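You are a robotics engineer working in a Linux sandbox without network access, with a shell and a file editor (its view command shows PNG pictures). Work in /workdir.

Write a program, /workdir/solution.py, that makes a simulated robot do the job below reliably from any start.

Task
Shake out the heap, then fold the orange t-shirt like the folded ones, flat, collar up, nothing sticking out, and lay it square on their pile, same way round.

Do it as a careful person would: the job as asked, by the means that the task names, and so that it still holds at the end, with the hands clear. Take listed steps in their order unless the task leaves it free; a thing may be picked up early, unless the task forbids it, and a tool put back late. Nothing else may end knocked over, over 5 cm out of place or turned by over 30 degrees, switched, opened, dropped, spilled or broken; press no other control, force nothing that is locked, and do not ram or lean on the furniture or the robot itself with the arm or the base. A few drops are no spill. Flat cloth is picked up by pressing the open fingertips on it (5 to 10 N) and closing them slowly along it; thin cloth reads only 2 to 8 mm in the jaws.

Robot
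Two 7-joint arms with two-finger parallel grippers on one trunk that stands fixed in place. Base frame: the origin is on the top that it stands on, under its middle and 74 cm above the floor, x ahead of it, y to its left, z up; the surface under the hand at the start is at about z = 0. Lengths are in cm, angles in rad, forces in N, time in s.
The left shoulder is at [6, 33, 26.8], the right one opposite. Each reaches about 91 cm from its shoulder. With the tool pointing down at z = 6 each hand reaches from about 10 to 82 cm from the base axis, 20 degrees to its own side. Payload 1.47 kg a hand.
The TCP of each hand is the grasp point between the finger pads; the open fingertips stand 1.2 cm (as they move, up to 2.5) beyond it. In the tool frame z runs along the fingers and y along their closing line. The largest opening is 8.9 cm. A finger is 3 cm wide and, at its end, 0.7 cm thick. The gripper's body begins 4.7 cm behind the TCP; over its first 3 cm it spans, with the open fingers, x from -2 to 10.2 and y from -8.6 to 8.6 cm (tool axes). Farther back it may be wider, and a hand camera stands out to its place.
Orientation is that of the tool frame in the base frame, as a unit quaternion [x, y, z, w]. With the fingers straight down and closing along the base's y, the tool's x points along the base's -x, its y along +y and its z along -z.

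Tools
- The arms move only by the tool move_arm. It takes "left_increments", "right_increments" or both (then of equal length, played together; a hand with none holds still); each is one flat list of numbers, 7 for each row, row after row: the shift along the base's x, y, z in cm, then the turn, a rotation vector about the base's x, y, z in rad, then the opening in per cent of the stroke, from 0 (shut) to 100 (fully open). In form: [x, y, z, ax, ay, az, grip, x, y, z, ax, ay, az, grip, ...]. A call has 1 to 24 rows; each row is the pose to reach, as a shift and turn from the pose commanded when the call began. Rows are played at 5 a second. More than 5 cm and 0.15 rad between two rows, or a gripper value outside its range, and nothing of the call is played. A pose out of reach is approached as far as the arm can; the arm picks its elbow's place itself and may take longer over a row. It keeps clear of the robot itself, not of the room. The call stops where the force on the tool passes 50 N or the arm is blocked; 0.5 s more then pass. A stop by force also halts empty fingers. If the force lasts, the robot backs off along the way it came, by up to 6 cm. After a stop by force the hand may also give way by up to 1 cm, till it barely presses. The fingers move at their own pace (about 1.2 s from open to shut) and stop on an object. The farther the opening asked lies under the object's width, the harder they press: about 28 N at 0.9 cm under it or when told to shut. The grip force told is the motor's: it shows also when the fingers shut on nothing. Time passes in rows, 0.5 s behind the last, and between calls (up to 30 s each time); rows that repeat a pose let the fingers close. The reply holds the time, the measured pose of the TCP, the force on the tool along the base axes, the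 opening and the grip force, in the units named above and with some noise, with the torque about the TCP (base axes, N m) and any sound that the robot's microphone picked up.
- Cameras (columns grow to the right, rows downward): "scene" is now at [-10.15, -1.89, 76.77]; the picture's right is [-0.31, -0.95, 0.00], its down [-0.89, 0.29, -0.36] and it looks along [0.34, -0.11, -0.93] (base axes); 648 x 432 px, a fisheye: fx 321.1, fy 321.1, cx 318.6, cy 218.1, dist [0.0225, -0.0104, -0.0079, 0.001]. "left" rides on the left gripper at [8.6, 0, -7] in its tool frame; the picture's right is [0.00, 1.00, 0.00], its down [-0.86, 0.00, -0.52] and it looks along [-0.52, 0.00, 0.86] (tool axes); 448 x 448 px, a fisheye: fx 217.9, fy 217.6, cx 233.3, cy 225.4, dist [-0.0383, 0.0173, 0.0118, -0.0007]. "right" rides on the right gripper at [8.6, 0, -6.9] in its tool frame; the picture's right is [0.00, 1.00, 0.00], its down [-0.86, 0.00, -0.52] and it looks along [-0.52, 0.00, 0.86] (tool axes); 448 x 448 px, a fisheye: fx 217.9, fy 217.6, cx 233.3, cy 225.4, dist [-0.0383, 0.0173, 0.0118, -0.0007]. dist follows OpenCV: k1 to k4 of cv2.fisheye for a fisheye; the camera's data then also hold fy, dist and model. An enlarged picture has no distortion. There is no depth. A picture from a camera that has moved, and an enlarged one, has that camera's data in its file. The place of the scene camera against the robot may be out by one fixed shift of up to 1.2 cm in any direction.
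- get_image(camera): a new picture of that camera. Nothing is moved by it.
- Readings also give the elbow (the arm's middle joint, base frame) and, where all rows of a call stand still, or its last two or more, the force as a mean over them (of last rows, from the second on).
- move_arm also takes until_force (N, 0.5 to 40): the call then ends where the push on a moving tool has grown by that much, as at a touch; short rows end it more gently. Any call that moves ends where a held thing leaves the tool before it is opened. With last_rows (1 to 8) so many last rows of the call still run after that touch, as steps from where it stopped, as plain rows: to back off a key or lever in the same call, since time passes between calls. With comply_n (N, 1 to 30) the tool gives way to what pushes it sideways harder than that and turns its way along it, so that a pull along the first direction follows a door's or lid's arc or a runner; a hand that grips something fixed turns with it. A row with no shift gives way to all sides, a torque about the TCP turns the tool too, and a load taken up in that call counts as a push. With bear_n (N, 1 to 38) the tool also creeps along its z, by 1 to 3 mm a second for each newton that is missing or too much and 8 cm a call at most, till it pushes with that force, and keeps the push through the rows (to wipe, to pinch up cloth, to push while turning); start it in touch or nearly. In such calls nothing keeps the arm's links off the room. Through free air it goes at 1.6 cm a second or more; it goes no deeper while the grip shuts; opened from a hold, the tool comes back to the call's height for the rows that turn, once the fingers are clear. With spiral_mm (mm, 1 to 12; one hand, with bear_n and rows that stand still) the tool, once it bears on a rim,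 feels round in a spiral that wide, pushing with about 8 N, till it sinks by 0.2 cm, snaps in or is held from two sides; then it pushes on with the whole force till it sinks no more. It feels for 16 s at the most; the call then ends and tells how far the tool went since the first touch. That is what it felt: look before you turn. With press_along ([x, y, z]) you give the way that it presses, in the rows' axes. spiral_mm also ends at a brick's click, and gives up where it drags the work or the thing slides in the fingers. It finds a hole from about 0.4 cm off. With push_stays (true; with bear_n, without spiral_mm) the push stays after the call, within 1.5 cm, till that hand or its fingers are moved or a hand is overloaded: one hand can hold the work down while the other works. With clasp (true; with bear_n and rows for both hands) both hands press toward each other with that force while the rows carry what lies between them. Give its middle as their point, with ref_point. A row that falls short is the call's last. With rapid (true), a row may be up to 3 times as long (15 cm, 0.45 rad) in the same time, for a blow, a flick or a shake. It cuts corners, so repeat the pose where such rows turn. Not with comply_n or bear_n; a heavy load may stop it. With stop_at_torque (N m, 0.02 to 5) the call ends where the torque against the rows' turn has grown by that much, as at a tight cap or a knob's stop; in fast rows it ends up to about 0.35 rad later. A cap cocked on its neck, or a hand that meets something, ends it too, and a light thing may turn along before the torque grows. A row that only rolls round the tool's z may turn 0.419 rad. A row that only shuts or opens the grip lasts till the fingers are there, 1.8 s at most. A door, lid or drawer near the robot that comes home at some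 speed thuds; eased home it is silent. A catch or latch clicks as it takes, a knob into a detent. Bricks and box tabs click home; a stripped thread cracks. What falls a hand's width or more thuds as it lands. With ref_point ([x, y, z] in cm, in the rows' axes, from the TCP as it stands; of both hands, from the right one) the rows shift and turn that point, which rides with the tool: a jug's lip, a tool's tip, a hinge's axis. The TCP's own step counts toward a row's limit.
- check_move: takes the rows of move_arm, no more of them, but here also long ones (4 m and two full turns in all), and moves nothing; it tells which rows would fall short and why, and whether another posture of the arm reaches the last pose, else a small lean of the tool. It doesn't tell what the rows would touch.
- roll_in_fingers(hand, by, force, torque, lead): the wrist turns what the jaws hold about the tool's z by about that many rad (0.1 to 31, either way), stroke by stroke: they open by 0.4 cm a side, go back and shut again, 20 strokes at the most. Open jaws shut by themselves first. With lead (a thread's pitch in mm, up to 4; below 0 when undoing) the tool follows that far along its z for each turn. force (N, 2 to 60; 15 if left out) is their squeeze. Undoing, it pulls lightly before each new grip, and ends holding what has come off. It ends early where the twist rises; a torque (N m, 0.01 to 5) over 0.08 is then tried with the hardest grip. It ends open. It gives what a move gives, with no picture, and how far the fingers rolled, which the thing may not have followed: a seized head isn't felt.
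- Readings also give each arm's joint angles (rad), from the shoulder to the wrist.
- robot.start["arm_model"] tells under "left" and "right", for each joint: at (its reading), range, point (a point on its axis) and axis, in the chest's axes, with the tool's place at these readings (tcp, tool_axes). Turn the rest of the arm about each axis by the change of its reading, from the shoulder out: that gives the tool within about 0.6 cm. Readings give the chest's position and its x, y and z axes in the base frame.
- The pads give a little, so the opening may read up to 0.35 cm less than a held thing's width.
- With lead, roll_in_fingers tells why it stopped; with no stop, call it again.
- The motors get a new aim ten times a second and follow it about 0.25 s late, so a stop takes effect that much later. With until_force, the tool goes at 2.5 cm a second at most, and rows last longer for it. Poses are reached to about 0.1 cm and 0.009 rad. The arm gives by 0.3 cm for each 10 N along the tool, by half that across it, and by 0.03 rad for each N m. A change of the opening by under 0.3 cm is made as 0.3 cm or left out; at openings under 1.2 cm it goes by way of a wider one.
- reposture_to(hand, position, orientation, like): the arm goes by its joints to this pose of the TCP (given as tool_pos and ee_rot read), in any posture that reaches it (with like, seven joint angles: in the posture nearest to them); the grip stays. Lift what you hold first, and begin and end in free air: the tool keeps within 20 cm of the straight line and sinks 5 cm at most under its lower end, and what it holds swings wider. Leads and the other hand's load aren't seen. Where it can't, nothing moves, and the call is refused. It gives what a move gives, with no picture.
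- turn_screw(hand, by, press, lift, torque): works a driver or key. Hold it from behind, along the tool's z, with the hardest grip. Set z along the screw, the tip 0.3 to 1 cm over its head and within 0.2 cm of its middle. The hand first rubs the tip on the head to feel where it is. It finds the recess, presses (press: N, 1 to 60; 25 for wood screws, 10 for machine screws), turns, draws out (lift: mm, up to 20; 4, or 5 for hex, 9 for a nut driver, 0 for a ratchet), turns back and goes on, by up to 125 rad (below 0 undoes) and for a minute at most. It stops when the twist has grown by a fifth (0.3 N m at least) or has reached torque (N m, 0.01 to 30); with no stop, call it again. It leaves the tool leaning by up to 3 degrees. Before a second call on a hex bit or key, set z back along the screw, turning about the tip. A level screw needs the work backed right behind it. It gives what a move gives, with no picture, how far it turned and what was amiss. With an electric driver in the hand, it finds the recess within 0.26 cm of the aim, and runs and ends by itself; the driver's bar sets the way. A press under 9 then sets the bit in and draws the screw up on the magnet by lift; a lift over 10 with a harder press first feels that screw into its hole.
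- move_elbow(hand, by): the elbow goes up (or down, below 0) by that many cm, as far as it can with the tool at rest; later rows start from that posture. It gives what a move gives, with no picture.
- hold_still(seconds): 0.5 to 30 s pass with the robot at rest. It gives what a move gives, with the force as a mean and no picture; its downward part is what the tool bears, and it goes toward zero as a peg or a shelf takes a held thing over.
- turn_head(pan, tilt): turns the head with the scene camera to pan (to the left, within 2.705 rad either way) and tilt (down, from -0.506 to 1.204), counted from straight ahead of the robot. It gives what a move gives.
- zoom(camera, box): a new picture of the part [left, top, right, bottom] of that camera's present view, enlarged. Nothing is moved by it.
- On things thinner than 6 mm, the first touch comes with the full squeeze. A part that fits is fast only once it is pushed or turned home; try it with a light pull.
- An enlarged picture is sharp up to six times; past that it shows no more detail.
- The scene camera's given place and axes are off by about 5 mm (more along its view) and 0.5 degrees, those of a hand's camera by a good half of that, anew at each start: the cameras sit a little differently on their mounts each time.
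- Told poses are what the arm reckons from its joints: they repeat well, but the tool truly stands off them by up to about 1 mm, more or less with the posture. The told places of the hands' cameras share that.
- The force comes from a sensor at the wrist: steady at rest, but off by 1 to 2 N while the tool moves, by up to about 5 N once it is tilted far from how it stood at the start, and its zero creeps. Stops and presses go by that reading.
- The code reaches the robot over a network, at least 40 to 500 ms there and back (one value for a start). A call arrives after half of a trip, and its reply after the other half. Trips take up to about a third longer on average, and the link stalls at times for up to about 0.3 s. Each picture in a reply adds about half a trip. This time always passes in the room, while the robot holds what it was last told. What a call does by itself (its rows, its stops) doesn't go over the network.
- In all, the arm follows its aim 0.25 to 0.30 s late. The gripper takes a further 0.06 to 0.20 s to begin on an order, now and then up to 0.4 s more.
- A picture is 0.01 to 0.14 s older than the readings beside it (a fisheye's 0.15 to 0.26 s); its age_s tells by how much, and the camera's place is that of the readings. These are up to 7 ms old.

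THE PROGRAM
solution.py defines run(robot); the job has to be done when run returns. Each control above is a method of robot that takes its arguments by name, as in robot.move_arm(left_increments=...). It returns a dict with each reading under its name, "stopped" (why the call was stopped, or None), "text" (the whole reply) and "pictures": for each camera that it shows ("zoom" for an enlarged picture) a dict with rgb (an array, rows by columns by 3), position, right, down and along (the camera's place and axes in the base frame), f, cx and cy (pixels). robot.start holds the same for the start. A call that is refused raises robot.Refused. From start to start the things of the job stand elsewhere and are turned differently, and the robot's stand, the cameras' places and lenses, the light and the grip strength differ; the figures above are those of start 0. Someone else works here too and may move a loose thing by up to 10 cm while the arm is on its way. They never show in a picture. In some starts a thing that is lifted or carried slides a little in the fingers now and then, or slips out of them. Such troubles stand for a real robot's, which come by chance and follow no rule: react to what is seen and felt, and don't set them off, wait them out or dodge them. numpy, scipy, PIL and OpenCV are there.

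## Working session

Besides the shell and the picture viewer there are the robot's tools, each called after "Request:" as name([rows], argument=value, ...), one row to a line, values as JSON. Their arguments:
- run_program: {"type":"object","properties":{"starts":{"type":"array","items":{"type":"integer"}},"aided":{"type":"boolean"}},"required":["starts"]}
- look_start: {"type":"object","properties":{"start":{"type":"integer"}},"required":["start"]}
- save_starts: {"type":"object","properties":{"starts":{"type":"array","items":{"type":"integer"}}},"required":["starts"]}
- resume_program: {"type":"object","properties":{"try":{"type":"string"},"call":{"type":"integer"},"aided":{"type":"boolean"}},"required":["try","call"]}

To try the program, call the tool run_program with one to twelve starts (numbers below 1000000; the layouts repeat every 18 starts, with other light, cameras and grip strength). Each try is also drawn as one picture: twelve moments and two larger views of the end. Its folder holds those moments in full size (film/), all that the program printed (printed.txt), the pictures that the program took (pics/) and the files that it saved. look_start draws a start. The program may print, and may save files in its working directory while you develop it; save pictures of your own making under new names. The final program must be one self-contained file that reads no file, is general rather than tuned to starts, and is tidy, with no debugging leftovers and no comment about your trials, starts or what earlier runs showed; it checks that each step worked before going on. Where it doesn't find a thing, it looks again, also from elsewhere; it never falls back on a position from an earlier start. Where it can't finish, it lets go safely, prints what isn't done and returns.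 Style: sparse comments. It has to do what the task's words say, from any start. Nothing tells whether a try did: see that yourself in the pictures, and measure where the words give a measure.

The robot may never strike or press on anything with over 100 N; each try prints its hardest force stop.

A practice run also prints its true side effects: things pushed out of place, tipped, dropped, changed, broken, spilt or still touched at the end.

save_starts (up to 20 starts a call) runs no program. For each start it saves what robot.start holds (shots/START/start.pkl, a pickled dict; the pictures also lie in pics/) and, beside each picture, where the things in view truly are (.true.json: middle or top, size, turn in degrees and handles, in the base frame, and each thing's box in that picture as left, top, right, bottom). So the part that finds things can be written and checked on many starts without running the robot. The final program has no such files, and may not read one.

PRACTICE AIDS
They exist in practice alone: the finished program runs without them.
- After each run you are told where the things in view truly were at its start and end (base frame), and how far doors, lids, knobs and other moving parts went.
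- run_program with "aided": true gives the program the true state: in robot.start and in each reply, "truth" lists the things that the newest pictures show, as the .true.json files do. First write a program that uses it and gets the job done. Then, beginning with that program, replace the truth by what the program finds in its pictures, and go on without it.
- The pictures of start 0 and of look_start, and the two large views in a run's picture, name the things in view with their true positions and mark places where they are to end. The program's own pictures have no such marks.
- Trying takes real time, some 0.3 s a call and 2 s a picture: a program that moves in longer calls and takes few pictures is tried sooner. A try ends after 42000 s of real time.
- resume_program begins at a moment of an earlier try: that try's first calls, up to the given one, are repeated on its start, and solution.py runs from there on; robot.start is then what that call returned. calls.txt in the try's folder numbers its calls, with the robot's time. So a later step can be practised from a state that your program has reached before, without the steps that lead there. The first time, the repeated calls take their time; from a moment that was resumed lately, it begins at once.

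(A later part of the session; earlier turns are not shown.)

Request:
run_program(starts=[306,308,309,311,313,314,315,317,318,319,320,321], aided=true)

```text
start 306: the program ran to its end; ended at 209 s after 93 calls; force stops 0; side effects: none; picture: runs/019_start306/film.png
truly, at the start (base frame, cm): orange t-shirt middle [31.7, -3.8, 0.2], its own corners (two of the hem, then the upper outer ends) [[57.4, 14.8, 0.2], [57.9, -21.6, 0.3], [19.4, -31.5, 0.3], [18.6, 23.4, 0.3]], the middle of its top edge [9.3, -4.2, 0.2], 100% lying open; folded orange t-shirt middle [45.2, 37.6, 3.1], turned 78.0 degrees; folded orange t-shirt middle [44.5, 39.0, 1.0], turned 75.0 degrees
truly, at the end (base frame, cm): orange t-shirt middle [41.6, -5.9, 0.5], its own corners (two of the hem, then the upper outer ends) [[12.1, -13.2, 0.2], [24.9, 12.6, 0.2], [55.2, 13.8, 1.6], [39.4, -19.0, 0.7]], the middle of its top edge [60.5, -13.3, 0.2], 82% lying open; folded orange t-shirt middle [45.2, 37.6, 3.1], turned 78.0 degrees; folded orange t-shirt middle [44.5, 39.0, 1.0], turned 75.0 degrees

start 308: the program ran to its end; ended at 190 s after 83 calls; force stops 0; side effects: none; picture: runs/019_start308/film.png
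truly, at the start (base frame, cm): orange t-shirt middle [37.4, -2.9, 0.2], its own corners (two of the hem, then the upper outer ends) [[64.1, 14.2, 0.2], [62.5, -22.2, 0.2], [23.5, -29.7, 0.3], [25.9, 25.1, 0.3]], the middle of its top edge [15.0, -1.9, 0.2], 100% lying open; folded orange t-shirt middle [43.9, 39.9, 3.1], turned 76.0 degrees; folded orange t-shirt middle [43.1, 41.2, 1.0], turned 74.0 degrees
truly, at the end (base frame, cm): orange t-shirt middle [37.6, 42.8, 4.8], its own corners (two of the hem, then the upper outer ends) [[28.7, 40.6, 2.1], [31.8, 47.6, 2.5], [33.5, 48.1, 5.1], [34.9, 48.6, 6.0]], the middle of its top edge [30.9, 43.7, 0.1], 25% lying open; folded orange t-shirt middle [43.9, 39.9, 3.1], turned 76.0 degrees; folded orange t-shirt middle [43.1, 41.2, 1.0], turned 74.0 degrees

start 309: the program ran to its end; ended at 189 s after 82 calls; force stops 0; side effects: none; picture: runs/019_start309/film.png
truly, at the start (base frame, cm): orange t-shirt middle [37.1, -2.2, 0.2], its own corners (two of the hem, then the upper outer ends) [[63.2, 15.8, 0.2], [62.9, -20.7, 0.3], [24.2, -29.5, 0.3], [24.7, 25.4, 0.3]], the middle of its top edge [14.7, -2.0, 0.2], 100% lying open; folded orange t-shirt middle [46.5, 38.9, 3.1], turned 80.0 degrees; folded orange t-shirt middle [45.7, 40.5, 1.0], turned 77.0 degrees
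truly, at the end (base frame, cm): orange t-shirt middle [47.2, 39.9, 5.3], its own corners (two of the hem, then the upper outer ends) [[36.1, 37.6, 5.5], [38.2, 45.0, 5.5], [45.1, 41.7, 4.7], [46.2, 45.3, 5.4]], the middle of its top edge [35.2, 42.2, 4.3], 28% lying open; folded orange t-shirt middle [46.5, 38.9, 3.1], turned 80.0 degrees; folded orange t-shirt middle [45.7, 40.5, 1.0], turned 77.0 degrees

start 311: the program ran to its end; ended at 169 s after 81 calls; force stops 0; side effects: none; picture: runs/019_start311/film.png
truly, at the start (base frame, cm): orange t-shirt middle [35.3, -2.4, 0.2], its own corners (two of the hem, then the upper outer ends) [[61.1, 16.0, 0.2], [61.4, -20.5, 0.3], [22.8, -29.9, 0.3], [22.4, 24.9, 0.3]], the middle of its top edge [12.9, -2.6, 0.2], 100% lying open; folded orange t-shirt middle [47.3, 39.7, 3.1], turned 93.0 degrees; folded orange t-shirt middle [46.2, 40.2, 1.0], turned 91.0 degrees
truly, at the end (base frame, cm): orange t-shirt middle [43.5, 41.8, 5.2], its own corners (two of the hem, then the upper outer ends) [[36.5, 35.3, 5.4], [35.7, 43.4, 5.5], [38.6, 40.8, 4.7], [38.8, 45.6, 5.5]], the middle of its top edge [36.6, 40.8, 4.3], 26% lying open; folded orange t-shirt middle [47.3, 39.7, 3.1], turned 93.0 degrees; folded orange t-shirt middle [46.2, 40.2, 1.0], turned 91.0 degrees

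start 313: the program ran to its end; ended at 197 s after 80 calls; force stops 0; side effects: none; picture: runs/019_start313/film.png
truly, at the start (base frame, cm): orange t-shirt middle [36.7, -4.5, 0.2], its own corners (two of the hem, then the upper outer ends) [[60.9, 16.1, 0.2], [64.2, -20.2, 0.3], [26.6, -33.0, 0.3], [21.5, 21.7, 0.3]], the middle of its top edge [14.4, -6.6, 0.2], 100% lying open; folded orange t-shirt middle [45.3, 38.7, 3.1], turned 100.0 degrees; folded orange t-shirt middle [43.9, 38.6, 1.0], turned 97.0 degrees
truly, at the end (base frame, cm): orange t-shirt middle [40.7, 39.2, 5.1], its own corners (two of the hem, then the upper outer ends) [[32.7, 32.8, 3.3], [31.4, 39.6, 4.0], [36.0, 43.0, 5.1], [36.2, 43.2, 5.8]], the middle of its top edge [32.2, 36.4, 0.6], 25% lying open; folded orange t-shirt middle [45.3, 38.7, 3.1], turned 100.0 degrees; folded orange t-shirt middle [43.9, 38.6, 1.0], turned 97.0 degrees

start 314: the program ran to its end; ended at 157 s after 79 calls; force stops 0; side effects: none; picture: runs/019_start314/film.png
truly, at the start (base frame, cm): orange t-shirt middle [32.5, -5.9, 0.2], its own corners (two of the hem, then the upper outer ends) [[59.8, 10.3, 0.2], [57.0, -26.1, 0.3], [17.8, -32.4, 0.3], [21.9, 22.4, 0.3]], the middle of its top edge [10.2, -4.3, 0.2], 100% lying open; folded orange t-shirt middle [42.0, 38.6, 3.1], turned 90.0 degrees; folded orange t-shirt middle [41.1, 39.5, 1.0], turned 87.0 degrees
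truly, at the end (base frame, cm): orange t-shirt middle [37.1, 40.7, 5.0], its own corners (two of the hem, then the upper outer ends) [[28.0, 36.2, 3.8], [28.4, 42.4, 4.0], [33.4, 41.7, 4.6], [33.7, 46.1, 5.5]], the middle of its top edge [28.5, 38.8, 0.6], 25% lying open; folded orange t-shirt middle [42.0, 38.6, 3.1], turned 90.0 degrees; folded orange t-shirt middle [41.1, 39.5, 1.0], turned 87.0 degrees

start 315: the program ran to its end; ended at 174 s after 82 calls; force stops 0; side effects: none; picture: runs/019_start315/film.png
truly, at the start (base frame, cm): orange t-shirt middle [36.0, -4.8, 0.2], its own corners (two of the hem, then the upper outer ends) [[63.0, 11.9, 0.2], [60.9, -24.5, 0.3], [21.7, -31.4, 0.3], [24.9, 23.4, 0.3]], the middle of its top edge [13.6, -3.5, 0.2], 100% lying open; folded orange t-shirt middle [46.0, 38.7, 3.1], turned 73.0 degrees; folded orange t-shirt middle [45.3, 39.8, 1.0], turned 71.0 degrees
truly, at the end (base frame, cm): orange t-shirt middle [41.2, 41.4, 5.0], its own corners (two of the hem, then the upper outer ends) [[30.1, 39.5, 1.8], [33.0, 46.8, 1.8], [38.8, 38.3, 4.9], [42.7, 43.5, 5.0]], the middle of its top edge [32.5, 42.8, 0.3], 25% lying open; folded orange t-shirt middle [45.9, 38.7, 3.1], turned 74.0 degrees; folded orange t-shirt middle [45.2, 39.8, 1.0], turned 71.0 degrees

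start 317: the program ran to its end; ended at 184 s after 82 calls; force stops 0; side effects: none; picture: runs/019_start317/film.png
truly, at the start (base frame, cm): orange t-shirt middle [37.5, -4.9, 0.2], its own corners (two of the hem, then the upper outer ends) [[63.7, 13.1, 0.2], [63.3, -23.4, 0.3], [24.5, -32.2, 0.3], [25.1, 22.7, 0.3]], the middle of its top edge [15.1, -4.7, 0.2], 100% lying open; folded orange t-shirt middle [47.6, 37.0, 3.1], turned 89.0 degrees; folded orange t-shirt middle [46.7, 37.9, 1.0], turned 87.0 degrees
truly, at the end (base frame, cm): orange t-shirt middle [43.2, 39.0, 5.1], its own corners (two of the hem, then the upper outer ends) [[34.0, 33.8, 4.1], [34.4, 41.7, 4.0], [38.2, 43.1, 5.3], [39.6, 44.2, 5.8]], the middle of its top edge [34.2, 37.9, 0.6], 26% lying open; folded orange t-shirt middle [47.6, 37.0, 3.1], turned 89.0 degrees; folded orange t-shirt middle [46.7, 37.9, 1.0], turned 87.0 degrees

start 318: the program ran to its end; ended at 174 s after 79 calls; force stops 0; side effects: none; picture: runs/019_start318/film.png
truly, at the start (base frame, cm): orange t-shirt middle [36.5, -2.5, 0.2], its own corners (two of the hem, then the upper outer ends) [[61.8, 16.6, 0.2], [63.1, -19.9, 0.3], [24.8, -30.4, 0.3], [22.9, 24.4, 0.3]], the middle of its top edge [14.1, -3.3, 0.2], 100% lying open; folded orange t-shirt middle [46.7, 37.0, 3.1], turned 89.0 degrees; folded orange t-shirt middle [45.7, 37.9, 1.0], turned 87.0 degrees
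truly, at the end (base frame, cm): orange t-shirt middle [41.9, 38.3, 5.2], its own corners (two of the hem, then the upper outer ends) [[32.2, 33.8, 2.6], [32.9, 41.2, 1.6], [39.0, 42.4, 5.1], [39.6, 42.8, 5.9]], the middle of its top edge [32.2, 37.1, 1.5], 25% lying open; folded orange t-shirt middle [46.7, 37.0, 3.1], turned 89.0 degrees; folded orange t-shirt middle [45.7, 37.9, 1.0], turned 87.0 degrees

start 319: the program ran to its end; ended at 167 s after 80 calls; force stops 0; side effects: none; picture: runs/019_start319/film.png
truly, at the start (base frame, cm): orange t-shirt middle [35.8, -4.7, 0.2], its own corners (two of the hem, then the upper outer ends) [[62.8, 12.0, 0.2], [60.6, -24.5, 0.3], [21.4, -31.3, 0.3], [24.8, 23.5, 0.3]], the middle of its top edge [13.4, -3.3, 0.2], 100% lying open; folded orange t-shirt middle [46.6, 39.8, 3.1], turned 83.0 degrees; folded orange t-shirt middle [45.8, 41.3, 1.0], turned 80.0 degrees
truly, at the end (base frame, cm): orange t-shirt middle [46.3, 40.4, 5.3], its own corners (two of the hem, then the upper outer ends) [[36.0, 39.2, 4.3], [37.5, 45.0, 5.2], [43.1, 39.7, 4.6], [45.7, 45.7, 5.6]], the middle of its top edge [33.9, 41.4, 3.1], 27% lying open; folded orange t-shirt middle [46.6, 39.8, 3.1], turned 83.0 degrees; folded orange t-shirt middle [45.8, 41.3, 1.0], turned 80.0 degrees

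start 320: the program ran to its end; ended at 231 s after 98 calls; force stops 2, the hardest at 58 N; side effects: none; picture: runs/019_start320/film.png
truly, at the start (base frame, cm): orange t-shirt middle [34.5, -5.1, 0.2], its own corners (two of the hem, then the upper outer ends) [[57.9, 16.3, 0.2], [62.6, -19.9, 0.3], [25.4, -34.0, 0.3], [18.4, 20.5, 0.3]], the middle of its top edge [12.3, -8.0, 0.2], 100% lying open; folded orange t-shirt middle [44.8, 39.6, 3.1], turned 76.0 degrees; folded orange t-shirt middle [44.0, 40.9, 1.0], turned 73.0 degrees
truly, at the end (base frame, cm): orange t-shirt middle [41.7, 41.5, 5.5], its own corners (two of the hem, then the upper outer ends) [[33.0, 39.1, 5.4], [35.9, 46.3, 5.0], [39.9, 45.6, 5.1], [39.6, 46.5, 5.6]], the middle of its top edge [34.7, 43.4, 4.4], 25% lying open; folded orange t-shirt middle [44.8, 39.6, 3.1], turned 76.0 degrees; folded orange t-shirt middle [44.0, 40.9, 1.0], turned 73.0 degrees

start 321: the program ran to its end; ended at 163 s after 80 calls; force stops 0; side effects: none; picture: runs/019_start321/film.png
truly, at the start (base frame, cm): orange t-shirt middle [35.4, -2.7, 0.2], its own corners (two of the hem, then the upper outer ends) [[61.3, 15.6, 0.2], [61.5, -20.8, 0.3], [22.8, -30.2, 0.3], [22.6, 24.7, 0.3]], the middle of its top edge [13.0, -2.8, 0.2], 100% lying open; folded orange t-shirt middle [47.0, 37.6, 3.1], turned 98.0 degrees; folded orange t-shirt middle [45.6, 37.6, 1.0], turned 95.0 degrees
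truly, at the end (base frame, cm): orange t-shirt middle [46.2, 38.3, 5.4], its own corners (two of the hem, then the upper outer ends) [[36.1, 32.1, 5.1], [35.3, 40.8, 5.3], [43.4, 43.9, 5.1], [43.8, 43.1, 5.9]], the middle of its top edge [34.7, 36.9, 4.1], 26% lying open; folded orange t-shirt middle [46.9, 37.6, 3.1], turned 98.0 degrees; folded orange t-shirt middle [45.6, 37.6, 1.0], turned 95.0 degrees
```

```bash
cd /workdir; for d in runs/019_*; do echo "== $d $(grep -h '^P ' $d/log.txt | cut -c1-70)"; grep -h "^packet\|^on pile\|^depth\|^end\|^smooth\|^DONE\|^RETRY\|^TIME\|STOP\|Trace" $d/log.txt | sed -E "s/^end.*'top_z': ([0-9.]+).*'neck': (\[[^]]*\]).*/   top_z \1 neck \2/" | cut -c1-220; done
```

```text
== runs/019_start306 P {'crease': 24.1, 'smooth': [{'z': 1.7, 'start': 7.5, 'stop': -2}, {'
packet [45.1 -0.9] 3.18 [21.2 23.3] bulge 2.7 dent 0.4 spot [0.3 2.5] D 14.1
#59 move:move_arm t=123.8 (+2.1, real 131/3506) | l [32.9, 12.7, 56.8] F[-1, -2, -1] o0.33 g24 j3=0.5 | r [32.9, -22.3, 57.0] F[0, 2, 0] o0.6 g24 j3=0.2 stopped in row 3 (right hand): the force on the tool changed by as 
#73 move:move_arm t=157.5 (+2.1, real 45/4858) | l [32.8, 12.2, 56.9] F[0, -2, 0] o0.36 g10 j3=0.6 | r [32.9, -22.1, 57.0] F[0, 2, -1] o0.36 g25 j3=0.3 stopped in row 3 (right hand): the force on the tool changed by as m
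#87 move:move_arm t=193.4 (+2.7, real 60/5435) | l [32.8, 12.2, 56.9] F[0, -2, 0] o0.36 g9 j3=0.5 | r [32.8, -21.8, 57.0] F[0, 2, -1] o0.48 g4 j3=0.1 stopped in row 4 (left hand): the force on the tool changed by as much
TIME
== runs/019_start308 P {'crease': 23.2, 'smooth': [{'z': 1.2, 'start': 7.5, 'stop': -2}, {'
packet [51.8 -3.1] 3.09 [20.2 23.8] bulge 0.7 dent 0.3 spot [0.2 1.8] D 13.7
packet [43.  -7.7] -0.51 [20.6 25.1] bulge 0.4 dent 1.1 spot [-0.4  4.6] D 17.2
depth 7.4
#57 let_go:move_arm t=136.3 (+2.0, real 116/4336) | l [37.7, 50.3, 7.9] F[0, 0, 0] o8.76 g0 j3=1.3 | r [32.9, 34.0, 8.2] F[-1, 1, 0] o8.68 g0 j3=2.3 stops so far: 1 / stopped in row 5 (left hand): the arm was blocked (ar
on pile [-0.5  0.4] 0.0 beyond [0.7 0.4]
packet [44.1 40.5] -0.28 [20.1 22.4] bulge 0.9 dent 0.3 spot [-0.1  2.5] D 13.7
DONE 5 4409
   top_z 7.6 neck [33.3, 43.2, 4.3]
smooth {'z': 1.2, 'start': 7.5, 'stop': -2}
on pile [-0.9 -2.6] 3.12 beyond [1.  4.1]
packet [41.3 41.7] 2.84 [20.3 25.6] bulge 0.9 dent 1.2 spot [0.2 3.2] D 16.0
   top_z 7.6 neck [30.9, 43.7, 0.1]
smooth {'bear': 3, 'start': 2.5, 'stop': 0.3}
on pile [-0.8 -2.6] 3.12 beyond [0.9 4.1]
packet [41.3 41.7] 2.84 [20.3 25.6] bulge 1.0 dent 1.2 spot [0.2 3.3] D 16.1
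   top_z 7.6 neck [30.9, 43.7, 0.1]
== runs/019_start309 P {'crease': 24.1, 'smooth': [{'bear': 3, 'start': 2.5, 'stop': 0.3}, 
packet [51.8 -1.2] -3.13 [20.8 25. ] bulge 0.8 dent 0.6 spot [0.2 3.1] D 15.6
packet [43.  -7.6] -0.31 [20.6 25.3] bulge 0.5 dent 0.9 spot [-0.2  5.2] D 17.9
depth 6.1
on pile [-0.8  0.3] 0.05 beyond [0.9 0.5]
packet [47.1 40. ] -0.17 [20.2 23.2] bulge 0.9 dent 0.4 spot [-0.1  3.7] D 15.3
DONE 5 4590
   top_z 7.6 neck [35.3, 42.3, 4.3]
smooth {'bear': 3, 'start': 2.5, 'stop': 0.3}
on pile [-0.8  0. ] 0.05 beyond [0.9 0.4]
packet [46.9 40. ] -0.17 [20.3 23.5] bulge 0.6 dent 0.5 spot [-0.1  3.5] D 15.2
   top_z 7.5 neck [35.2, 42.2, 4.3]
smooth {'z': 1.7, 'start': 7.5, 'stop': -2}
on pile [-0.8  0. ] 0.05 beyond [0.9 0.4]
packet [46.9 40.1] -0.17 [20.3 23.5] bulge 0.6 dent 0.5 spot [-0.1  3.5] D 15.2
   top_z 7.5 neck [35.2, 42.2, 4.3]
== runs/019_start311 P {'crease': 23.2, 'smooth': [{'bear': 2, 'start': 4, 'stop': 1.5}, {'
packet [51.1 -0.4] -3.11 [21.  24.6] bulge 1.2 dent 0.7 spot [-0.1  2.3] D 14.6
packet [43.6 -6.2] -0.1 [20.6 25.8] bulge 1.0 dent 0.6 spot [-0.1  4.1] D 17.0
depth 8.5
on pile [-0.8  0.8] -0.02 beyond [0.8 1.1]
packet [48.1 40.9] -0.02 [20.7 22. ] bulge 0.8 dent 0.3 spot [-0.3  1.7] D 12.7
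DONE 5 4120
   top_z 8.0 neck [39.8, 41.0, 4.3]
smooth {'bear': 2, 'start': 4, 'stop': 1.5}
on pile [-0.8 -0. ] -0.03 beyond [0.9 0.1]
packet [47.3 41. ] -0.02 [20.8 22.5] bulge 0.8 dent 0.6 spot [-0.3  1.3] D 12.5
   top_z 8.3 neck [39.6, 41.1, 4.3]
smooth {'z': 1.7, 'start': 7.5, 'stop': -2}
on pile [-1.5 -1.8] -3.09 beyond [2.2 2.5]
packet [45.5 41.6] -3.09 [22. 24.] bulge 1.5 dent 1.2 spot [1.2 1.6] D 13.7
   top_z 8.8 neck [36.6, 40.8, 4.3]
== runs/019_start313 P {'crease': 24.8, 'smooth': [{'z': 1.2, 'start': 7.5, 'stop': -2}, {'
packet [50.5  1.5] -3.03 [20.8 23.9] bulge 2.3 dent 0.4 spot [-0.   3.2] D 15.2
packet [43.8 -4.7] -0.08 [20.4 24.5] bulge 0.6 dent 0.4 spot [-0.3  5.5] D 17.7
depth 5.2
on pile [0.  0.3] 0.01 beyond [0.4 0.5]
packet [46.2 39. ] 0.14 [20.  23.2] bulge 1.1 dent 0.3 spot [-0.1  4.2] D 15.8
DONE 5 4591
   top_z 7.8 neck [34.3, 36.9, 4.4]
smooth {'z': 1.2, 'start': 7.5, 'stop': -2}
on pile [-0.9 -1.6] -3.1 beyond [0.9 2.3]
packet [44.2 39.6] -2.97 [20.7 24.3] bulge 1.2 dent 1.1 spot [1.  1.4] D 13.5
   top_z 8.1 neck [32.2, 36.4, 0.6]
smooth {'bear': 2, 'start': 4, 'stop': 1.5}
on pile [-0.8 -1.6] -3.09 beyond [0.8 2.2]
packet [44.2 39.5] -2.96 [20.7 24.2] bulge 1.3 dent 1.1 spot [1.1 1.4] D 13.5
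   top_z 8.1 neck [32.2, 36.4, 0.6]
== runs/019_start314 P {'crease': 24.1, 'tilt': (0, -0.25), 'smooth': [{'z': 1.7, 'start': 
packet [47.4 -2.9] 3.09 [20.9 24.7] bulge 1.1 dent 0.5 spot [0.1 2.9] D 15.3
packet [44.2 -5.9] -0.2 [20.8 25.1] bulge 0.4 dent 1.0 spot [-0.2  4.9] D 17.5
depth 6.1
on pile [-0.7  0. ] -0.01 beyond [0.8 0. ]
packet [42.1 39.6] -0.06 [20.4 22.8] bulge 0.9 dent 0.5 spot [-0.  3.] D 14.3
DONE 5 4297
   top_z 7.5 neck [30.7, 39.5, 4.3]
smooth {'z': 1.7, 'start': 7.5, 'stop': -2}
on pile [-1.2 -1.9] 1.57 beyond [3.3 2.7]
packet [40.2 40.2] -4.76 [24.7 21.3] bulge 1.2 dent 1.1 spot [-1.3  1. ] D 11.6
   top_z 7.7 neck [28.6, 38.7, 0.7]
smooth {'bear': 3, 'start': 2.5, 'stop': 0.3}
on pile [-1.2 -2. ] -3.13 beyond [1.6 3. ]
packet [40.1 40.2] -3.18 [21.4 24.7] bulge 0.9 dent 1.2 spot [1.  1.5] D 13.8
   top_z 7.6 neck [28.5, 38.8, 0.6]
== runs/019_start315 P {'crease': 24.8, 'tilt': (0, -0.25), 'smooth': [{'bear': 3, 'start':
packet [50.1 -2.9] 3.07 [21.1 24.7] bulge 1.1 dent 0.5 spot [0.2 3.9] D 16.3
packet [ 44.4 -10.4] -0.31 [20.9 24.8] bulge 0.4 dent 0.6 spot [0.1 5.1] D 17.5
depth 5.6
on pile [-0.4 -0.5] -0.0 beyond [0.4 0.6]
packet [45.8 39.4] -0.34 [20.3 22.6] bulge 1.5 dent 0.4 spot [0.1 4. ] D 15.3
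DONE 5 4420
   top_z 8.7 neck [35.1, 42.5, 4.6]
smooth {'bear': 3, 'start': 2.5, 'stop': 0.3}
on pile [-0.4 -0.7] -0.0 beyond [0.4 0.8]
packet [45.7 39.5] -0.34 [20.4 23. ] bulge 1.2 dent 0.6 spot [0.  4.1] D 15.6
   top_z 7.5 neck [34.7, 42.3, 4.8]
smooth {'z': 1.2, 'start': 7.5, 'stop': -2}
on pile [-0.8 -2.1] -3.07 beyond [0.8 3. ]
packet [44.5 40.3] 2.88 [20.4 24.4] bulge 1.0 dent 1.1 spot [0.3 1.9] D 14.1
   top_z 8.5 neck [32.5, 42.8, 0.3]
== runs/019_start317 P {'crease': 24.1, 'end_z': 3.0, 'smooth': [{'z': 1.2, 'start': 7.5, '
packet [53.  -0.8] -3.13 [21.  24.8] bulge 0.5 dent 0.7 spot [-0.1  2.6] D 15.0
packet [43.8 -5.9] -0.22 [20.7 24.8] bulge 0.7 dent 0.6 spot [-0.3  4.9] D 17.3
depth 5.7
on pile [-0.5 -0.1] -0.01 beyond [0.6 0.1]
packet [47.9 37.6] -0.07 [20.5 22.8] bulge 0.8 dent 0.3 spot [-0.   3.1] D 14.5
DONE 5 4454
   top_z 7.3 neck [35.9, 38.8, 4.2]
smooth {'z': 1.2, 'start': 7.5, 'stop': -2}
on pile [-1.2 -1.9] -3.09 beyond [1.4 2.8]
packet [46.1 38.4] -3.15 [21.1 24.6] bulge 1.0 dent 1.0 spot [0.9 1.6] D 13.9
   top_z 8.7 neck [34.2, 37.9, 0.6]
smooth {'bear': 3, 'start': 2.5, 'stop': 0.3}
on pile [-1.2 -1.8] -3.09 beyond [1.5 2.7]
packet [46.2 38.4] -3.15 [21.2 24.6] bulge 0.9 dent 1.1 spot [0.9 1.6] D 13.9
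   top_z 8.7 neck [34.2, 37.9, 0.6]
== runs/019_start318 P {'crease': 24.8, 'end_z': 3.0, 'tilt': (0, -0.25), 'smooth': [{'z': 
packet [49.4 -0.5] -3.12 [20.9 24.6] bulge 1.2 dent 0.3 spot [0.1 3.8] D 16.1
packet [42.7 -5.8] -0.18 [20.5 25. ] bulge 0.5 dent 0.4 spot [-0.   5.9] D 18.4
depth 5.2
on pile [-0.2 -1. ] -0.04 beyond [0.5 1.5]
packet [45.8 37.3] -0.09 [20.  23.6] bulge 1.3 dent 0.6 spot [-0.   4.5] D 16.3
DONE 5 4284
   top_z 8.4 neck [34.2, 38.3, 5.2]
smooth {'z': 1.7, 'start': 7.5, 'stop': -2}
on pile [-0.8 -1.7] 1.59 beyond [2.8 2.9]
packet [45.2 37.9] -4.74 [24.5 20.3] bulge 0.9 dent 0.9 spot [-0.5  0.6] D 10.7
   top_z 8.5 neck [32.4, 36.9, 2.2]
smooth {'bear': 2, 'start': 4, 'stop': 1.5}
on pile [-0.8 -1.7] -3.11 beyond [0.9 2.6]
packet [45.2 38. ] -3.16 [20.6 24.6] bulge 0.7 dent 1.2 spot [0.6 1.3] D 13.7
   top_z 8.0 neck [32.2, 37.1, 1.5]
== runs/019_start319 P {'crease': 24.1, 'end_z': 1.2, 'smooth': [{'bear': 2, 'start': 4, 's
packet [51.1 -2.9] 3.09 [21.2 25.2] bulge 1.0 dent 0.8 spot [0.8 3.7] D 16.3
packet [43.5 -7.2] -0.28 [20.6 25.2] bulge 1.1 dent 0.5 spot [0.6 5.2] D 17.8
depth 5.9
on pile [-0.2  0.2] 0.03 beyond [0.5 0.3]
packet [47.1 40.4] -0.13 [19.8 23. ] bulge 0.8 dent 0.3 spot [0.5 3.8] D 15.3
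DONE 5 4057
   top_z 8.1 neck [35.2, 40.8, 4.3]
smooth {'bear': 2, 'start': 4, 'stop': 1.5}
on pile [-0.1 -0.4] 0.05 beyond [0.3 0.7]
packet [46.5 40.3] -0.11 [20.  23.4] bulge 0.8 dent 0.6 spot [0.3 3.3] D 15.0
   top_z 7.3 neck [34.7, 41.1, 4.3]
smooth {'z': 1.2, 'start': 7.5, 'stop': -2}
on pile [-0.1 -0.9] 0.04 beyond [0.3 1.1]
packet [45.9 40.5] -0.12 [20.1 23. ] bulge 1.2 dent 0.8 spot [0.4 2.2] D 13.7
   top_z 8.0 neck [33.9, 41.4, 3.1]
== runs/019_start320 P {'crease': 23.2, 'tilt': (0, -0.25), 'smooth': [{'z': 1.7, 'start': 
packet [48.7  2.5] -2.98 [21.1 24.1] bulge 1.5 dent 0.8 spot [-0.4  2.7] D 14.8
packet [43.1 -9.8] -0.28 [20.8 25. ] bulge 0.8 dent 1.0 spot [-0.1  4.2] D 16.7
depth 7.6
#52 pinch:move_arm t=121.1 (+2.6, real 141/3239) | l [35.4, -0.3, 2.5] F[0, 1, 10] o3.92 g4 j3=0.9 | r [30.9, -15.8, 2.7] F[-1, -1, 4] o4.79 g0 j3=-0.4 stops so far: 1, the hardest at 50 N / stopped in row 4 (right hand)
RETRY the fingers caught more than the shirt
#54 withdraw:move_arm t=127.0 (+2.7, real 140/3639) | l [35.8, 2.3, 12.0] F[0, 0, 0] o4.4 g0 j3=1.4 | r [30.1, -18.4, 12.4] F[0, 0, 0] o4.45 g0 j3=-0.1 stops so far: 1, the hardest at 50 N / stopped in row 5 (left hand):
packet [40.9 -9.1] -0.36 [20.8 24.6] bulge 0.5 dent 0.8 spot [-0.3  3.9] D 16.2
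depth 7.3
#61 pinch:move_arm t=138.5 (+2.3, real 161/3873) | l [34.2, 0.8, 2.3] F[0, 1, 4] o5.63 g3 j3=0.8 | r [28.2, -14.6, 2.4] F[-15, -8, 38] o5.77 g16 j3=-0.4 stops so far: 2, the hardest at 58 N / stopped in row 4 (right hand
RETRY the fingers caught more than the shirt
packet [38.6 -8.8] -0.52 [20.7 23.9] bulge 0.7 dent 0.8 spot [-0.4  3.8] D 15.7
depth 6.5
on pile [-0.4  0.6] -0.04 beyond [0.5 1. ]
packet [46.  40.4] -0.33 [20.5 22. ] bulge 0.7 dent 0.4 spot [-0.3  2.5] D 13.6
DONE 7 5331
   top_z 8.9 neck [35.5, 42.7, 4.3]
smooth {'z': 1.7, 'start': 7.5, 'stop': -2}
on pile [-0.6 -2. ] -3.13 beyond [0.8 3. ]
packet [43.5 41.4] 2.86 [20.4 24.7] bulge 1.0 dent 1.1 spot [0.8 1.7] D 14.0
   top_z 9.6 neck [34.7, 43.4, 4.4]
smooth {'bear': 3, 'start': 2.5, 'stop': 0.3}
on pile [-0.6 -2. ] -3.14 beyond [0.8 3. ]
packet [43.5 41.4] 2.86 [20.4 24.8] bulge 1.0 dent 1.2 spot [0.8 1.7] D 14.1
   top_z 9.6 neck [34.7, 43.4, 4.4]
== runs/019_start321 P {'crease': 24.8, 'smooth': [{'bear': 3, 'start': 2.5, 'stop': 0.3}, 
packet [49.8 -0.7] -3.1 [20.9 24.4] bulge 1.2 dent 0.6 spot [-0.4  3.5] D 15.7
packet [44.3 -6.3] 0.07 [20.6 24.8] bulge 0.6 dent 0.6 spot [0.2 5.3] D 17.6
depth 5.3
on pile [-0.3 -0.4] -0.03 beyond [0.5 0.4]
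packet [46.8 38.2] 0.06 [20.2 22.7] bulge 0.9 dent 0.4 spot [-0.4  4. ] D 15.4
DONE 5 4014
   top_z 8.0 neck [35.4, 37.5, 4.4]
smooth {'bear': 3, 'start': 2.5, 'stop': 0.3}
on pile [-0.3 -0.5] -0.03 beyond [0.5 0.6]
packet [46.7 38.3] 0.06 [20.3 23. ] bulge 0.7 dent 0.6 spot [-0.3  4. ] D 15.5
   top_z 7.5 neck [35.2, 37.4, 4.3]
smooth {'z': 1.7, 'start': 7.5, 'stop': -2}
on pile [-0.4 -0.9] 0.02 beyond [0.5 1. ]
packet [46.3 38.3] 0.11 [20.3 23. ] bulge 1.1 dent 0.8 spot [-0.4  2.2] D 13.7
   top_z 8.9 neck [34.7, 36.9, 4.1]
```

```bash
cd /workdir; cat dev/z.py; sed -n '/^packet \[43.1/,/^DONE/p' runs/019_start320/log.txt | cut -c1-420; echo; grep -B3 -A3 "^#57" runs/019_start308/log.txt | cut -c1-480; grep "^match\|^look\|^hanging\|^span" runs/019_start306/log.txt | cut -c1-170
```

```text
import sys,cv2,numpy as np
sys.path.insert(0,'/workdir/dev')
items=[a.split('.') for a in sys.argv[2].split(',')]
rnd=int(sys.argv[1]); cols=int(sys.argv[3]); out=[]
for s,n in items:
    import glob
    f=glob.glob(f'/workdir/runs/{rnd:03d}_*start{s}/look{int(n):02d}.png')[0]
    im=cv2.imread(f)[20:350,170:470]
    im=cv2.resize(im,None,fx=1.3,fy=1.3,interpolation=cv2.INTER_CUBIC); cv2.putText(im,f'{s}.{n}',(4,14),0,0.5,(255,255,0),1); out.append(im)
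out+=[out[0]*0]*(-len(out)%cols)
cv2.imwrite('/workdir/pics/m.png',np.vstack([np.hstack(out[i:i+cols]) for i in range(0,len(out),cols)]))
packet [43.1 -9.8] -0.28 [20.8 25. ] bulge 0.8 dent 1.0 spot [-0.1  4.2] D 16.7
depth 7.6
#48 pinch:move_arm t=115.0 (+3.6, real 10/3062) | l [36.4, 0.5, 14.5] F[-1, -1, 0] o8.68 g0 j3=1.3 | r [31.9, -15.6, 14.4] F[0, 0, 0] o8.71 g0 j3=-0.0  
#49 hand_picture:get_image t=115.0 (+0.0, real 4/3066)  
#50 hand_picture:get_image t=115.0 (+0.0, real 3/3070)  
register [-0.8 -0.4] 0.87 {'left': (array([-1.4, -0.4]), 0.91), 'right': (array([-0.8, -0.6]), 0.91)}
#51 pinch:move_arm t=118.5 (+3.5, real 28/3097) | l [35.3, 0.0, 1.9] F[1, 0, 6] o8.79 g3 j3=0.9 | r [31.2, -16.1, 2.1] F[0, 0, 3] o8.76 g1 j3=-0.4  
#52 pinch:move_arm t=121.1 (+2.6, real 141/3239) | l [35.4, -0.3, 2.5] F[0, 1, 10] o3.92 g4 j3=0.9 | r [30.9, -15.8, 2.7] F[-1, -1, 4] o4.79 g0 j3=-0.4 stops so far: 1, the hardest at 50 N / stopped in row 4 (right hand): the force on the tool passed its limit at 50 N (the readings are from after the stop); the commanded pose is now the measured one STOP
#53 pinch:move_arm t=124.3 (+3.2, real 260/3499) | l [35.5, -0.4, 2.7] F[0, 0, 0] o8.71 g0 j3=0.9 | r [31.0, -15.8, 2.8] F[0, 0, 0] o8.68 g0 j3=-0.4 stops so far: 1, the hardest at 50 N 
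RETRY the fingers caught more than the shirt
#54 withdraw:move_arm t=127.0 (+2.7, real 140/3639) | l [35.8, 2.3, 12.0] F[0, 0, 0] o4.4 g0 j3=1.4 | r [30.1, -18.4, 12.4] F[0, 0, 0] o4.45 g0 j3=-0.1 stops so far: 1, the hardest at 50 N / stopped in row 5 (left hand): the held thing left the tool; the commanded pose is now the measured one STOP
#55 park:move_arm t=129.6 (+2.6, real 13/3652) | l [29.0, 46.0, 30.5] F[0, 0, 0] o4.4 g0 j3=-0.3 | r [29.0, -46.0, 30.6] F[0, 0, 1] o4.45 g0 j3=-0.1 stops so far: 1, the hardest at 50 N 
#56 zoom:zoom t=129.6 (+0.0, real 5/3657)  
look 6 499 {'top_z': 4.0, 'own_corners': [[29.9, -10.9, 1.6], [33.1, -2.9, 1.4], [37.6, -3.6, 0.9], [39.4, -4.3, 2.0]], 'lies_open': 0.27, 'neck': [29.3, -4.9, 0.2]}
packet [40.9 -9.1] -0.36 [20.8 24.6] bulge 0.5 dent 0.8 spot [-0.3  3.9] D 16.2
depth 7.3
#57 pinch:move_arm t=132.6 (+3.0, real 9/3666) | l [35.1, 1.6, 14.5] F[0, 0, 0] o8.71 g0 j3=1.1 | r [29.2, -14.0, 14.3] F[0, 0, 0] o8.71 g0 j3=0.1 stops so far: 1, the hardest at 50 N 
#58 hand_picture:get_image t=132.6 (+0.0, real 3/3669)  
#59 hand_picture:get_image t=132.6 (+0.0, real 4/3673)  
register [-0.4 -0.8] 0.87 {'left': (array([-1. , -0.6]), 0.88), 'right': (array([-0.4, -1. ]), 0.94)}
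#60 pinch:move_arm t=136.2 (+3.6, real 39/3712) | l [34.1, 0.9, 1.9] F[1, 0, 6] o8.85 g2 j3=0.8 | r [28.7, -15.0, 2.1] F[0, 0, 2] o8.71 g1 j3=-0.4 stops so far: 1, the hardest at 50 N 
#61 pinch:move_arm t=138.5 (+2.3, real 161/3873) | l [34.2, 0.8, 2.3] F[0, 1, 4] o5.63 g3 j3=0.8 | r [28.2, -14.6, 2.4] F[-15, -8, 38] o5.77 g16 j3=-0.4 stops so far: 2, the hardest at 58 N / stopped in row 4 (right hand): the force on the tool passed its limit at 58 N (the readings are from after the stop); the commanded pose is now the measured one STOP
#62 pinch:move_arm t=143.3 (+4.8, real 371/4245) | l [34.7, 0.2, 3.5] F[0, 0, 0] o8.71 g0 j3=0.8 | r [27.8, -14.1, 3.2] F[0, 0, 0] o8.71 g0 j3=-0.3 stops so far: 2, the hardest at 58 N 
RETRY the fingers caught more than the shirt
#63 withdraw:move_arm t=150.4 (+7.1, real 306/4550) | l [37.9, 7.1, 12.8] F[0, 0, 0] o4.48 g0 j3=1.0 | r [24.4, -21.1, 12.4] F[0, -1, 0] o4.4 g0 j3=-0.1 stops so far: 2, the hardest at 58 N 
#64 park:move_arm t=152.5 (+2.1, real 8/4558) | l [28.9, 46.0, 30.5] F[0, 0, 0] o4.48 g0 j3=-0.3 | r [29.0, -46.0, 30.5] F[0, 0, 0] o4.4 g0 j3=-0.2 stops so far: 2, the hardest at 58 N 
#65 zoom:zoom t=152.5 (+0.0, real 3/4561)  
look 7 485 {'top_z': 3.9, 'own_corners': [[27.7, -9.3, 1.4], [31.9, -1.8, 1.4], [36.1, -3.0, 0.9], [37.7, -3.9, 1.9]], 'lies_open': 0.26, 'neck': [27.6, -3.9, 0.2]}
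packet [38.6 -8.8] -0.52 [20.7 23.9] bulge 0.7 dent 0.8 spot [-0.4  3.8] D 15.7
depth 6.5
#66 pinch:move_arm t=155.4 (+2.9, real 9/4570) | l [34.4, 2.8, 14.5] F[0, 0, 0] o7.95 g0 j3=1.0 | r [26.0, -11.6, 14.4] F[0, 0, 0] o7.95 g0 j3=0.3 stops so far: 2, the hardest at 58 N 
#67 hand_picture:get_image t=155.4 (+0.0, real 3/4573)  
#68 hand_picture:get_image t=155.4 (+0.0, real 3/4576)  
register [-0.6 -0.8] 0.87 {'left': (array([-1.2, -0.6]), 0.91), 'right': (array([-0.4, -0.8]), 0.95)}
#69 pinch:move_arm t=159.2 (+3.8, real 27/4604) | l [33.3, 2.2, 2.2] F[2, 0, 6] o8.09 g4 j3=0.8 | r [25.7, -12.4, 2.3] F[0, 0, 3] o8.01 g0 j3=0.5 stops so far: 2, the hardest at 58 N 
#70 pinch:move_arm t=163.9 (+4.7, real 216/4820) | l [33.2, 2.1, 3.2] F[0, -1, 8] o0.81 g17 j3=0.9 | r [25.7, -12.5, 3.2] F[1, -2, 8] o1.04 g25 j3=0.5 stops so far: 2, the hardest at 58 N 
#71 move:move_arm t=167.0 (+3.1, real 110/4929) | l [47.6, -4.7, 26.9] F[0, 0, 0] o0.81 g16 j3=0.9 | r [39.4, -19.3, 26.8] F[1, 0, 0] o0.92 g21 j3=0.6 stops so far: 2, the hardest at 58 N 
#72 move:move_arm t=172.0 (+5.0, real 151/5080) | l [56.2, 45.0, 24.3] F[0, 0, 0] o0.76 g16 j3=-1.3 | r [51.8, 29.4, 24.3] F[1, 0, 0] o0.87 g20 j3=1.9 stops so far: 2, the hardest at 58 N 
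#73 move:move_arm t=175.8 (+3.8, real 125/5205) | l [41.9, 49.4, 8.0] F[1, -1, 2] o0.76 g15 j3=-0.7 | r [37.1, 33.7, 8.3] F[0, 0, 2] o0.81 g18 j3=2.6 stops so far: 2, the hardest at 58 N 
#74 let_go:move_arm t=180.1 (+4.3, real 77/5281) | l [44.7, 48.6, 17.9] F[0, 0, 0] o8.68 g0 j3=-0.7 | r [40.0, 32.9, 18.2] F[0, -1, 1] o8.68 g0 j3=2.6 stops so far: 2, the hardest at 58 N 
#75 park:move_arm t=183.7 (+3.6, real 10/5292) | l [29.0, 46.0, 30.5] F[0, 0, 0] o4.45 g0 j3=-0.6 | r [29.1, -46.0, 30.5] F[0, 0, 0] o4.48 g0 j3=2.5 stops so far: 2, the hardest at 58 N 
#76 reposture:reposture_to t=186.0 (+2.3, real 8/5299) | l [29.0, 46.0, 30.5] F[0, 0, 0] o4.45 g0 j3=-0.0 | r [29.1, -46.0, 30.5] F[0, 0, 0] o4.48 g0 j3=2.5 stops so far: 2, the hardest at 58 N 
#77 reposture:reposture_to t=192.1 (+6.1, real 20/5319) | l [29.0, 46.0, 30.5] F[0, 0, 0] o4.45 g0 j3=-0.0 | r [29.0, -46.1, 30.5] F[0, 0, 0] o4.48 g0 j3=-0.0 stops so far: 2, the hardest at 58 N 
#78 from_above:move_arm t=193.6 (+1.5, real 5/5324) | l [40.4, 40.2, 31.5] F[0, 0, 0] o4.45 g0 j3=0.2 | r [29.0, -46.0, 30.5] F[0, 0, 0] o4.48 g0 j3=-0.0 stops so far: 2, the hardest at 58 N 
#79 hand_picture:get_image t=193.6 (+0.0, real 3/5327)  
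#80 park:move_arm t=195.4 (+1.8, real 4/5331) | l [29.0, 45.9, 30.5] F[0, 0, 0] o4.45 g0 j3=-0.0 | r [29.0, -46.0, 30.5] F[0, 0, 0] o4.48 g0 j3=-0.0 stops so far: 2, the hardest at 58 N 
on pile [-0.4  0.6] -0.04 beyond [0.5 1. ]
packet [46.  40.4] -0.33 [20.5 22. ] bulge 0.7 dent 0.4 spot [-0.3  2.5] D 13.6
DONE 7 5331

#54 move:move_arm t=126.8 (+3.7, real 329/3635) | l [52.7, -3.7, 26.4] F[0, -1, 0] o0.72 g21 j3=1.4 | r [44.5, -18.8, 26.4] F[0, 0, -1] o0.87 g23 j3=0.7  
#55 move:move_arm t=131.2 (+4.4, real 351/3986) | l [55.3, 45.2, 24.3] F[-1, -1, 0] o0.72 g20 j3=1.0 | r [50.6, 28.9, 24.1] F[0, 0, -1] o0.84 g22 j3=1.9  
#56 move:move_arm t=134.3 (+3.1, real 233/4219) | l [39.4, 49.9, 7.6] F[2, -1, 2] o0.72 g21 j3=1.4 | r [34.6, 33.6, 8.0] F[1, 0, 2] o0.84 g21 j3=2.3  
#57 let_go:move_arm t=136.3 (+2.0, real 116/4336) | l [37.7, 50.3, 7.9] F[0, 0, 0] o8.76 g0 j3=1.3 | r [32.9, 34.0, 8.2] F[-1, 1, 0] o8.68 g0 j3=2.3 stops so far: 1 / stopped in row 5 (left hand): the arm was blocked (arm near the other arm); the commanded pose is now the measured one STOP
#58 park:move_arm t=139.1 (+2.8, real 14/4350) | l [35.2, 51.0, 17.6] F[0, 0, 0] o4.92 g0 j3=0.8 | r [30.3, 32.0, 16.6] F[0, 0, 0] o4.88 g0 j3=3.1 right hand out of reach, approached as far as the arm can: row 1 (row 1: the arm would meet the other arm; short by 1.1 cm and 0.0 rad) / stops so far: 1 
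#59 park:move_arm t=141.6 (+2.5, real 10/4359) | l [39.3, 63.0, 21.6] F[0, 0, 0] o4.92 g0 j3=0.9 | r [34.3, 20.0, 20.5] F[-1, 0, 0] o4.88 g0 j3=2.6 stops so far: 1 
#60 park:move_arm t=144.3 (+2.7, real 9/4368) | l [28.9, 46.1, 30.5] F[0, 0, 0] o4.31 g0 j3=0.5 | r [29.0, -46.0, 30.5] F[0, 0, 0] o4.6 g0 j3=2.5 stops so far: 1 
look 1 1994 {'top_z': 0.7, 'own_corners': [[57.4, 14.8, 0.2], [57.9, -21.6, 0.3], [19.4, -31.5, 0.3], [18.6, 23.4, 0.3]], 'lies_open': 1.0, 'neck': [9.3, -4.2, 0.2]}
match () [57.8 -4.3] 3.15 hem 0.0 off 0.0 over 0.0 sleeve 6.8 bare 0.004 ease 1 warp [1.01 0.  ]
look 2 1517 {'top_z': 3.6, 'own_corners': [[57.1, 5.3, 1.6], [58.6, -15.5, 0.2], [20.4, -26.1, 0.2], [24.5, 4.0, 2.5]], 'lies_open': 0.79, 'neck': [10.0, 1.1, 0.2]}
match (1,) [58.2  1.6] 3.17 hem 0.0 off 0.0 over 0.0 sleeve 7.0 bare 0.007 ease 1 warp [ 1. -0.]
look 3 1043 {'top_z': 3.2, 'own_corners': [[57.9, 2.8, 1.6], [58.2, -3.2, 1.5], [21.0, -1.1, 2.6], [25.0, 7.1, 1.4]], 'lies_open': 0.54, 'neck': [10.8, -0.5, 0.2]}
match (1, -1) [59.2 -0.7] 3.15 hem 0.0 off 0.0 over 0.0 sleeve 7.0 bare 0.009 ease 1 warp [ 0.99 -0.  ]
look 4 509 {'top_z': 4.9, 'own_corners': [[55.2, 2.0, 1.5], [55.3, -3.9, 1.0], [49.0, -3.1, 0.5], [47.5, 4.7, 1.9]], 'lies_open': 0.26, 'neck': [52.6, -0.1, 2.2]}
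match (1, -1) [73.8 -0.2] 3.16 hem 0.0 off 0.33 over 0.0 sleeve 6.7 bare 0.41 ease 1 warp [1.01 0.01]
match (1,) [82.7  0.7] 3.18 hem 2.0 off 0.1 over 0.0 sleeve -4.0 bare 0.401 ease 1 warp [0.98 0.04]
hanging 41.7 pale 0.0
look 5 548 {'top_z': 5.1, 'own_corners': [[36.4, -20.3, 2.2], [29.2, -12.5, 0.1], [32.8, -8.4, 0.7], [36.9, -27.3, 3.1]], 'lies_open': 0.29, 'neck': [44.3, -21.0, 0.4]}
match () [  3.  -13.5] -0.51 hem 2.0 off 0.57 over 3.68 sleeve -0.6 bare 0.607 ease 0.0 warp [0.86 0.  ]
hanging 22.6 pale 0.027
span 34.5 None
look 6 521 {'top_z': 4.6, 'own_corners': [[41.9, -3.5, 0.8], [28.7, 5.8, 1.4], [44.6, 13.6, 0.4], [44.7, -9.3, 1.7]], 'lies_open': 0.27, 'neck': [34.8, -5.7, 0.2]}
match () [75.4 -9.1] 3.08 hem 2.0 off 0.39 over 0.0 sleeve -2.6 bare 0.606 ease 0.0 warp [0.91 0.02]
hanging 39.8 pale 0.043
span 33.7 None
look 7 1108 {'top_z': 3.0, 'own_corners': [[40.1, -11.1, 0.2], [60.4, 10.3, 0.3], [23.9, -0.3, 0.7], [39.5, -18.7, 0.7]], 'lies_open': 0.57, 'neck': [30.2, -24.5, 0.2]}
match () [72.4 -4.2] 3.47 hem 2.0 off 0.18 over 0.0 sleeve -1.7 bare 0.201 ease 0.0 warp [0.92 0.02]
hanging 46.2 pale 0.0
span 33.4 None
look 8 1590 {'top_z': 2.5, 'own_corners': [[12.1, -13.2, 0.2], [24.9, 12.6, 0.2], [55.2, 13.8, 1.6], [39.4, -19.0, 0.7]], 'lies_open': 0.82, 'neck': [60.5, -13.3, 0.2]}
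```

```bash
cd /workdir; python3 - <<'EOF'
import cv2,numpy as np
ims=[]
for s,ns in ((306,(1,2,3,4,5,6,7,8)),(313,(3,4,5)),(320,(5,6,7,8)),(315,(4,))):
    for n in ns:
        im=cv2.imread(f'runs/019_start{s}/look{n:02d}.png')
        if im is None: continue
        im=im[0:380,120:560].copy(); cv2.putText(im,f'{s}.{n}',(4,14),0,0.5,(255,255,0),1); ims.append(im)
ims+=[ims[0]*0]*(-len(ims)%4)
cv2.imwrite('pics/m.png',np.vstack([np.hstack(ims[i:i+4]) for i in range(0,len(ims),4)]))
EOF
```

```text
[ WARN:0@0.085] global loadsave.cpp:275 findDecoder imread_('runs/019_start320/look08.png'): can't open/read file: check file path/integrity
```

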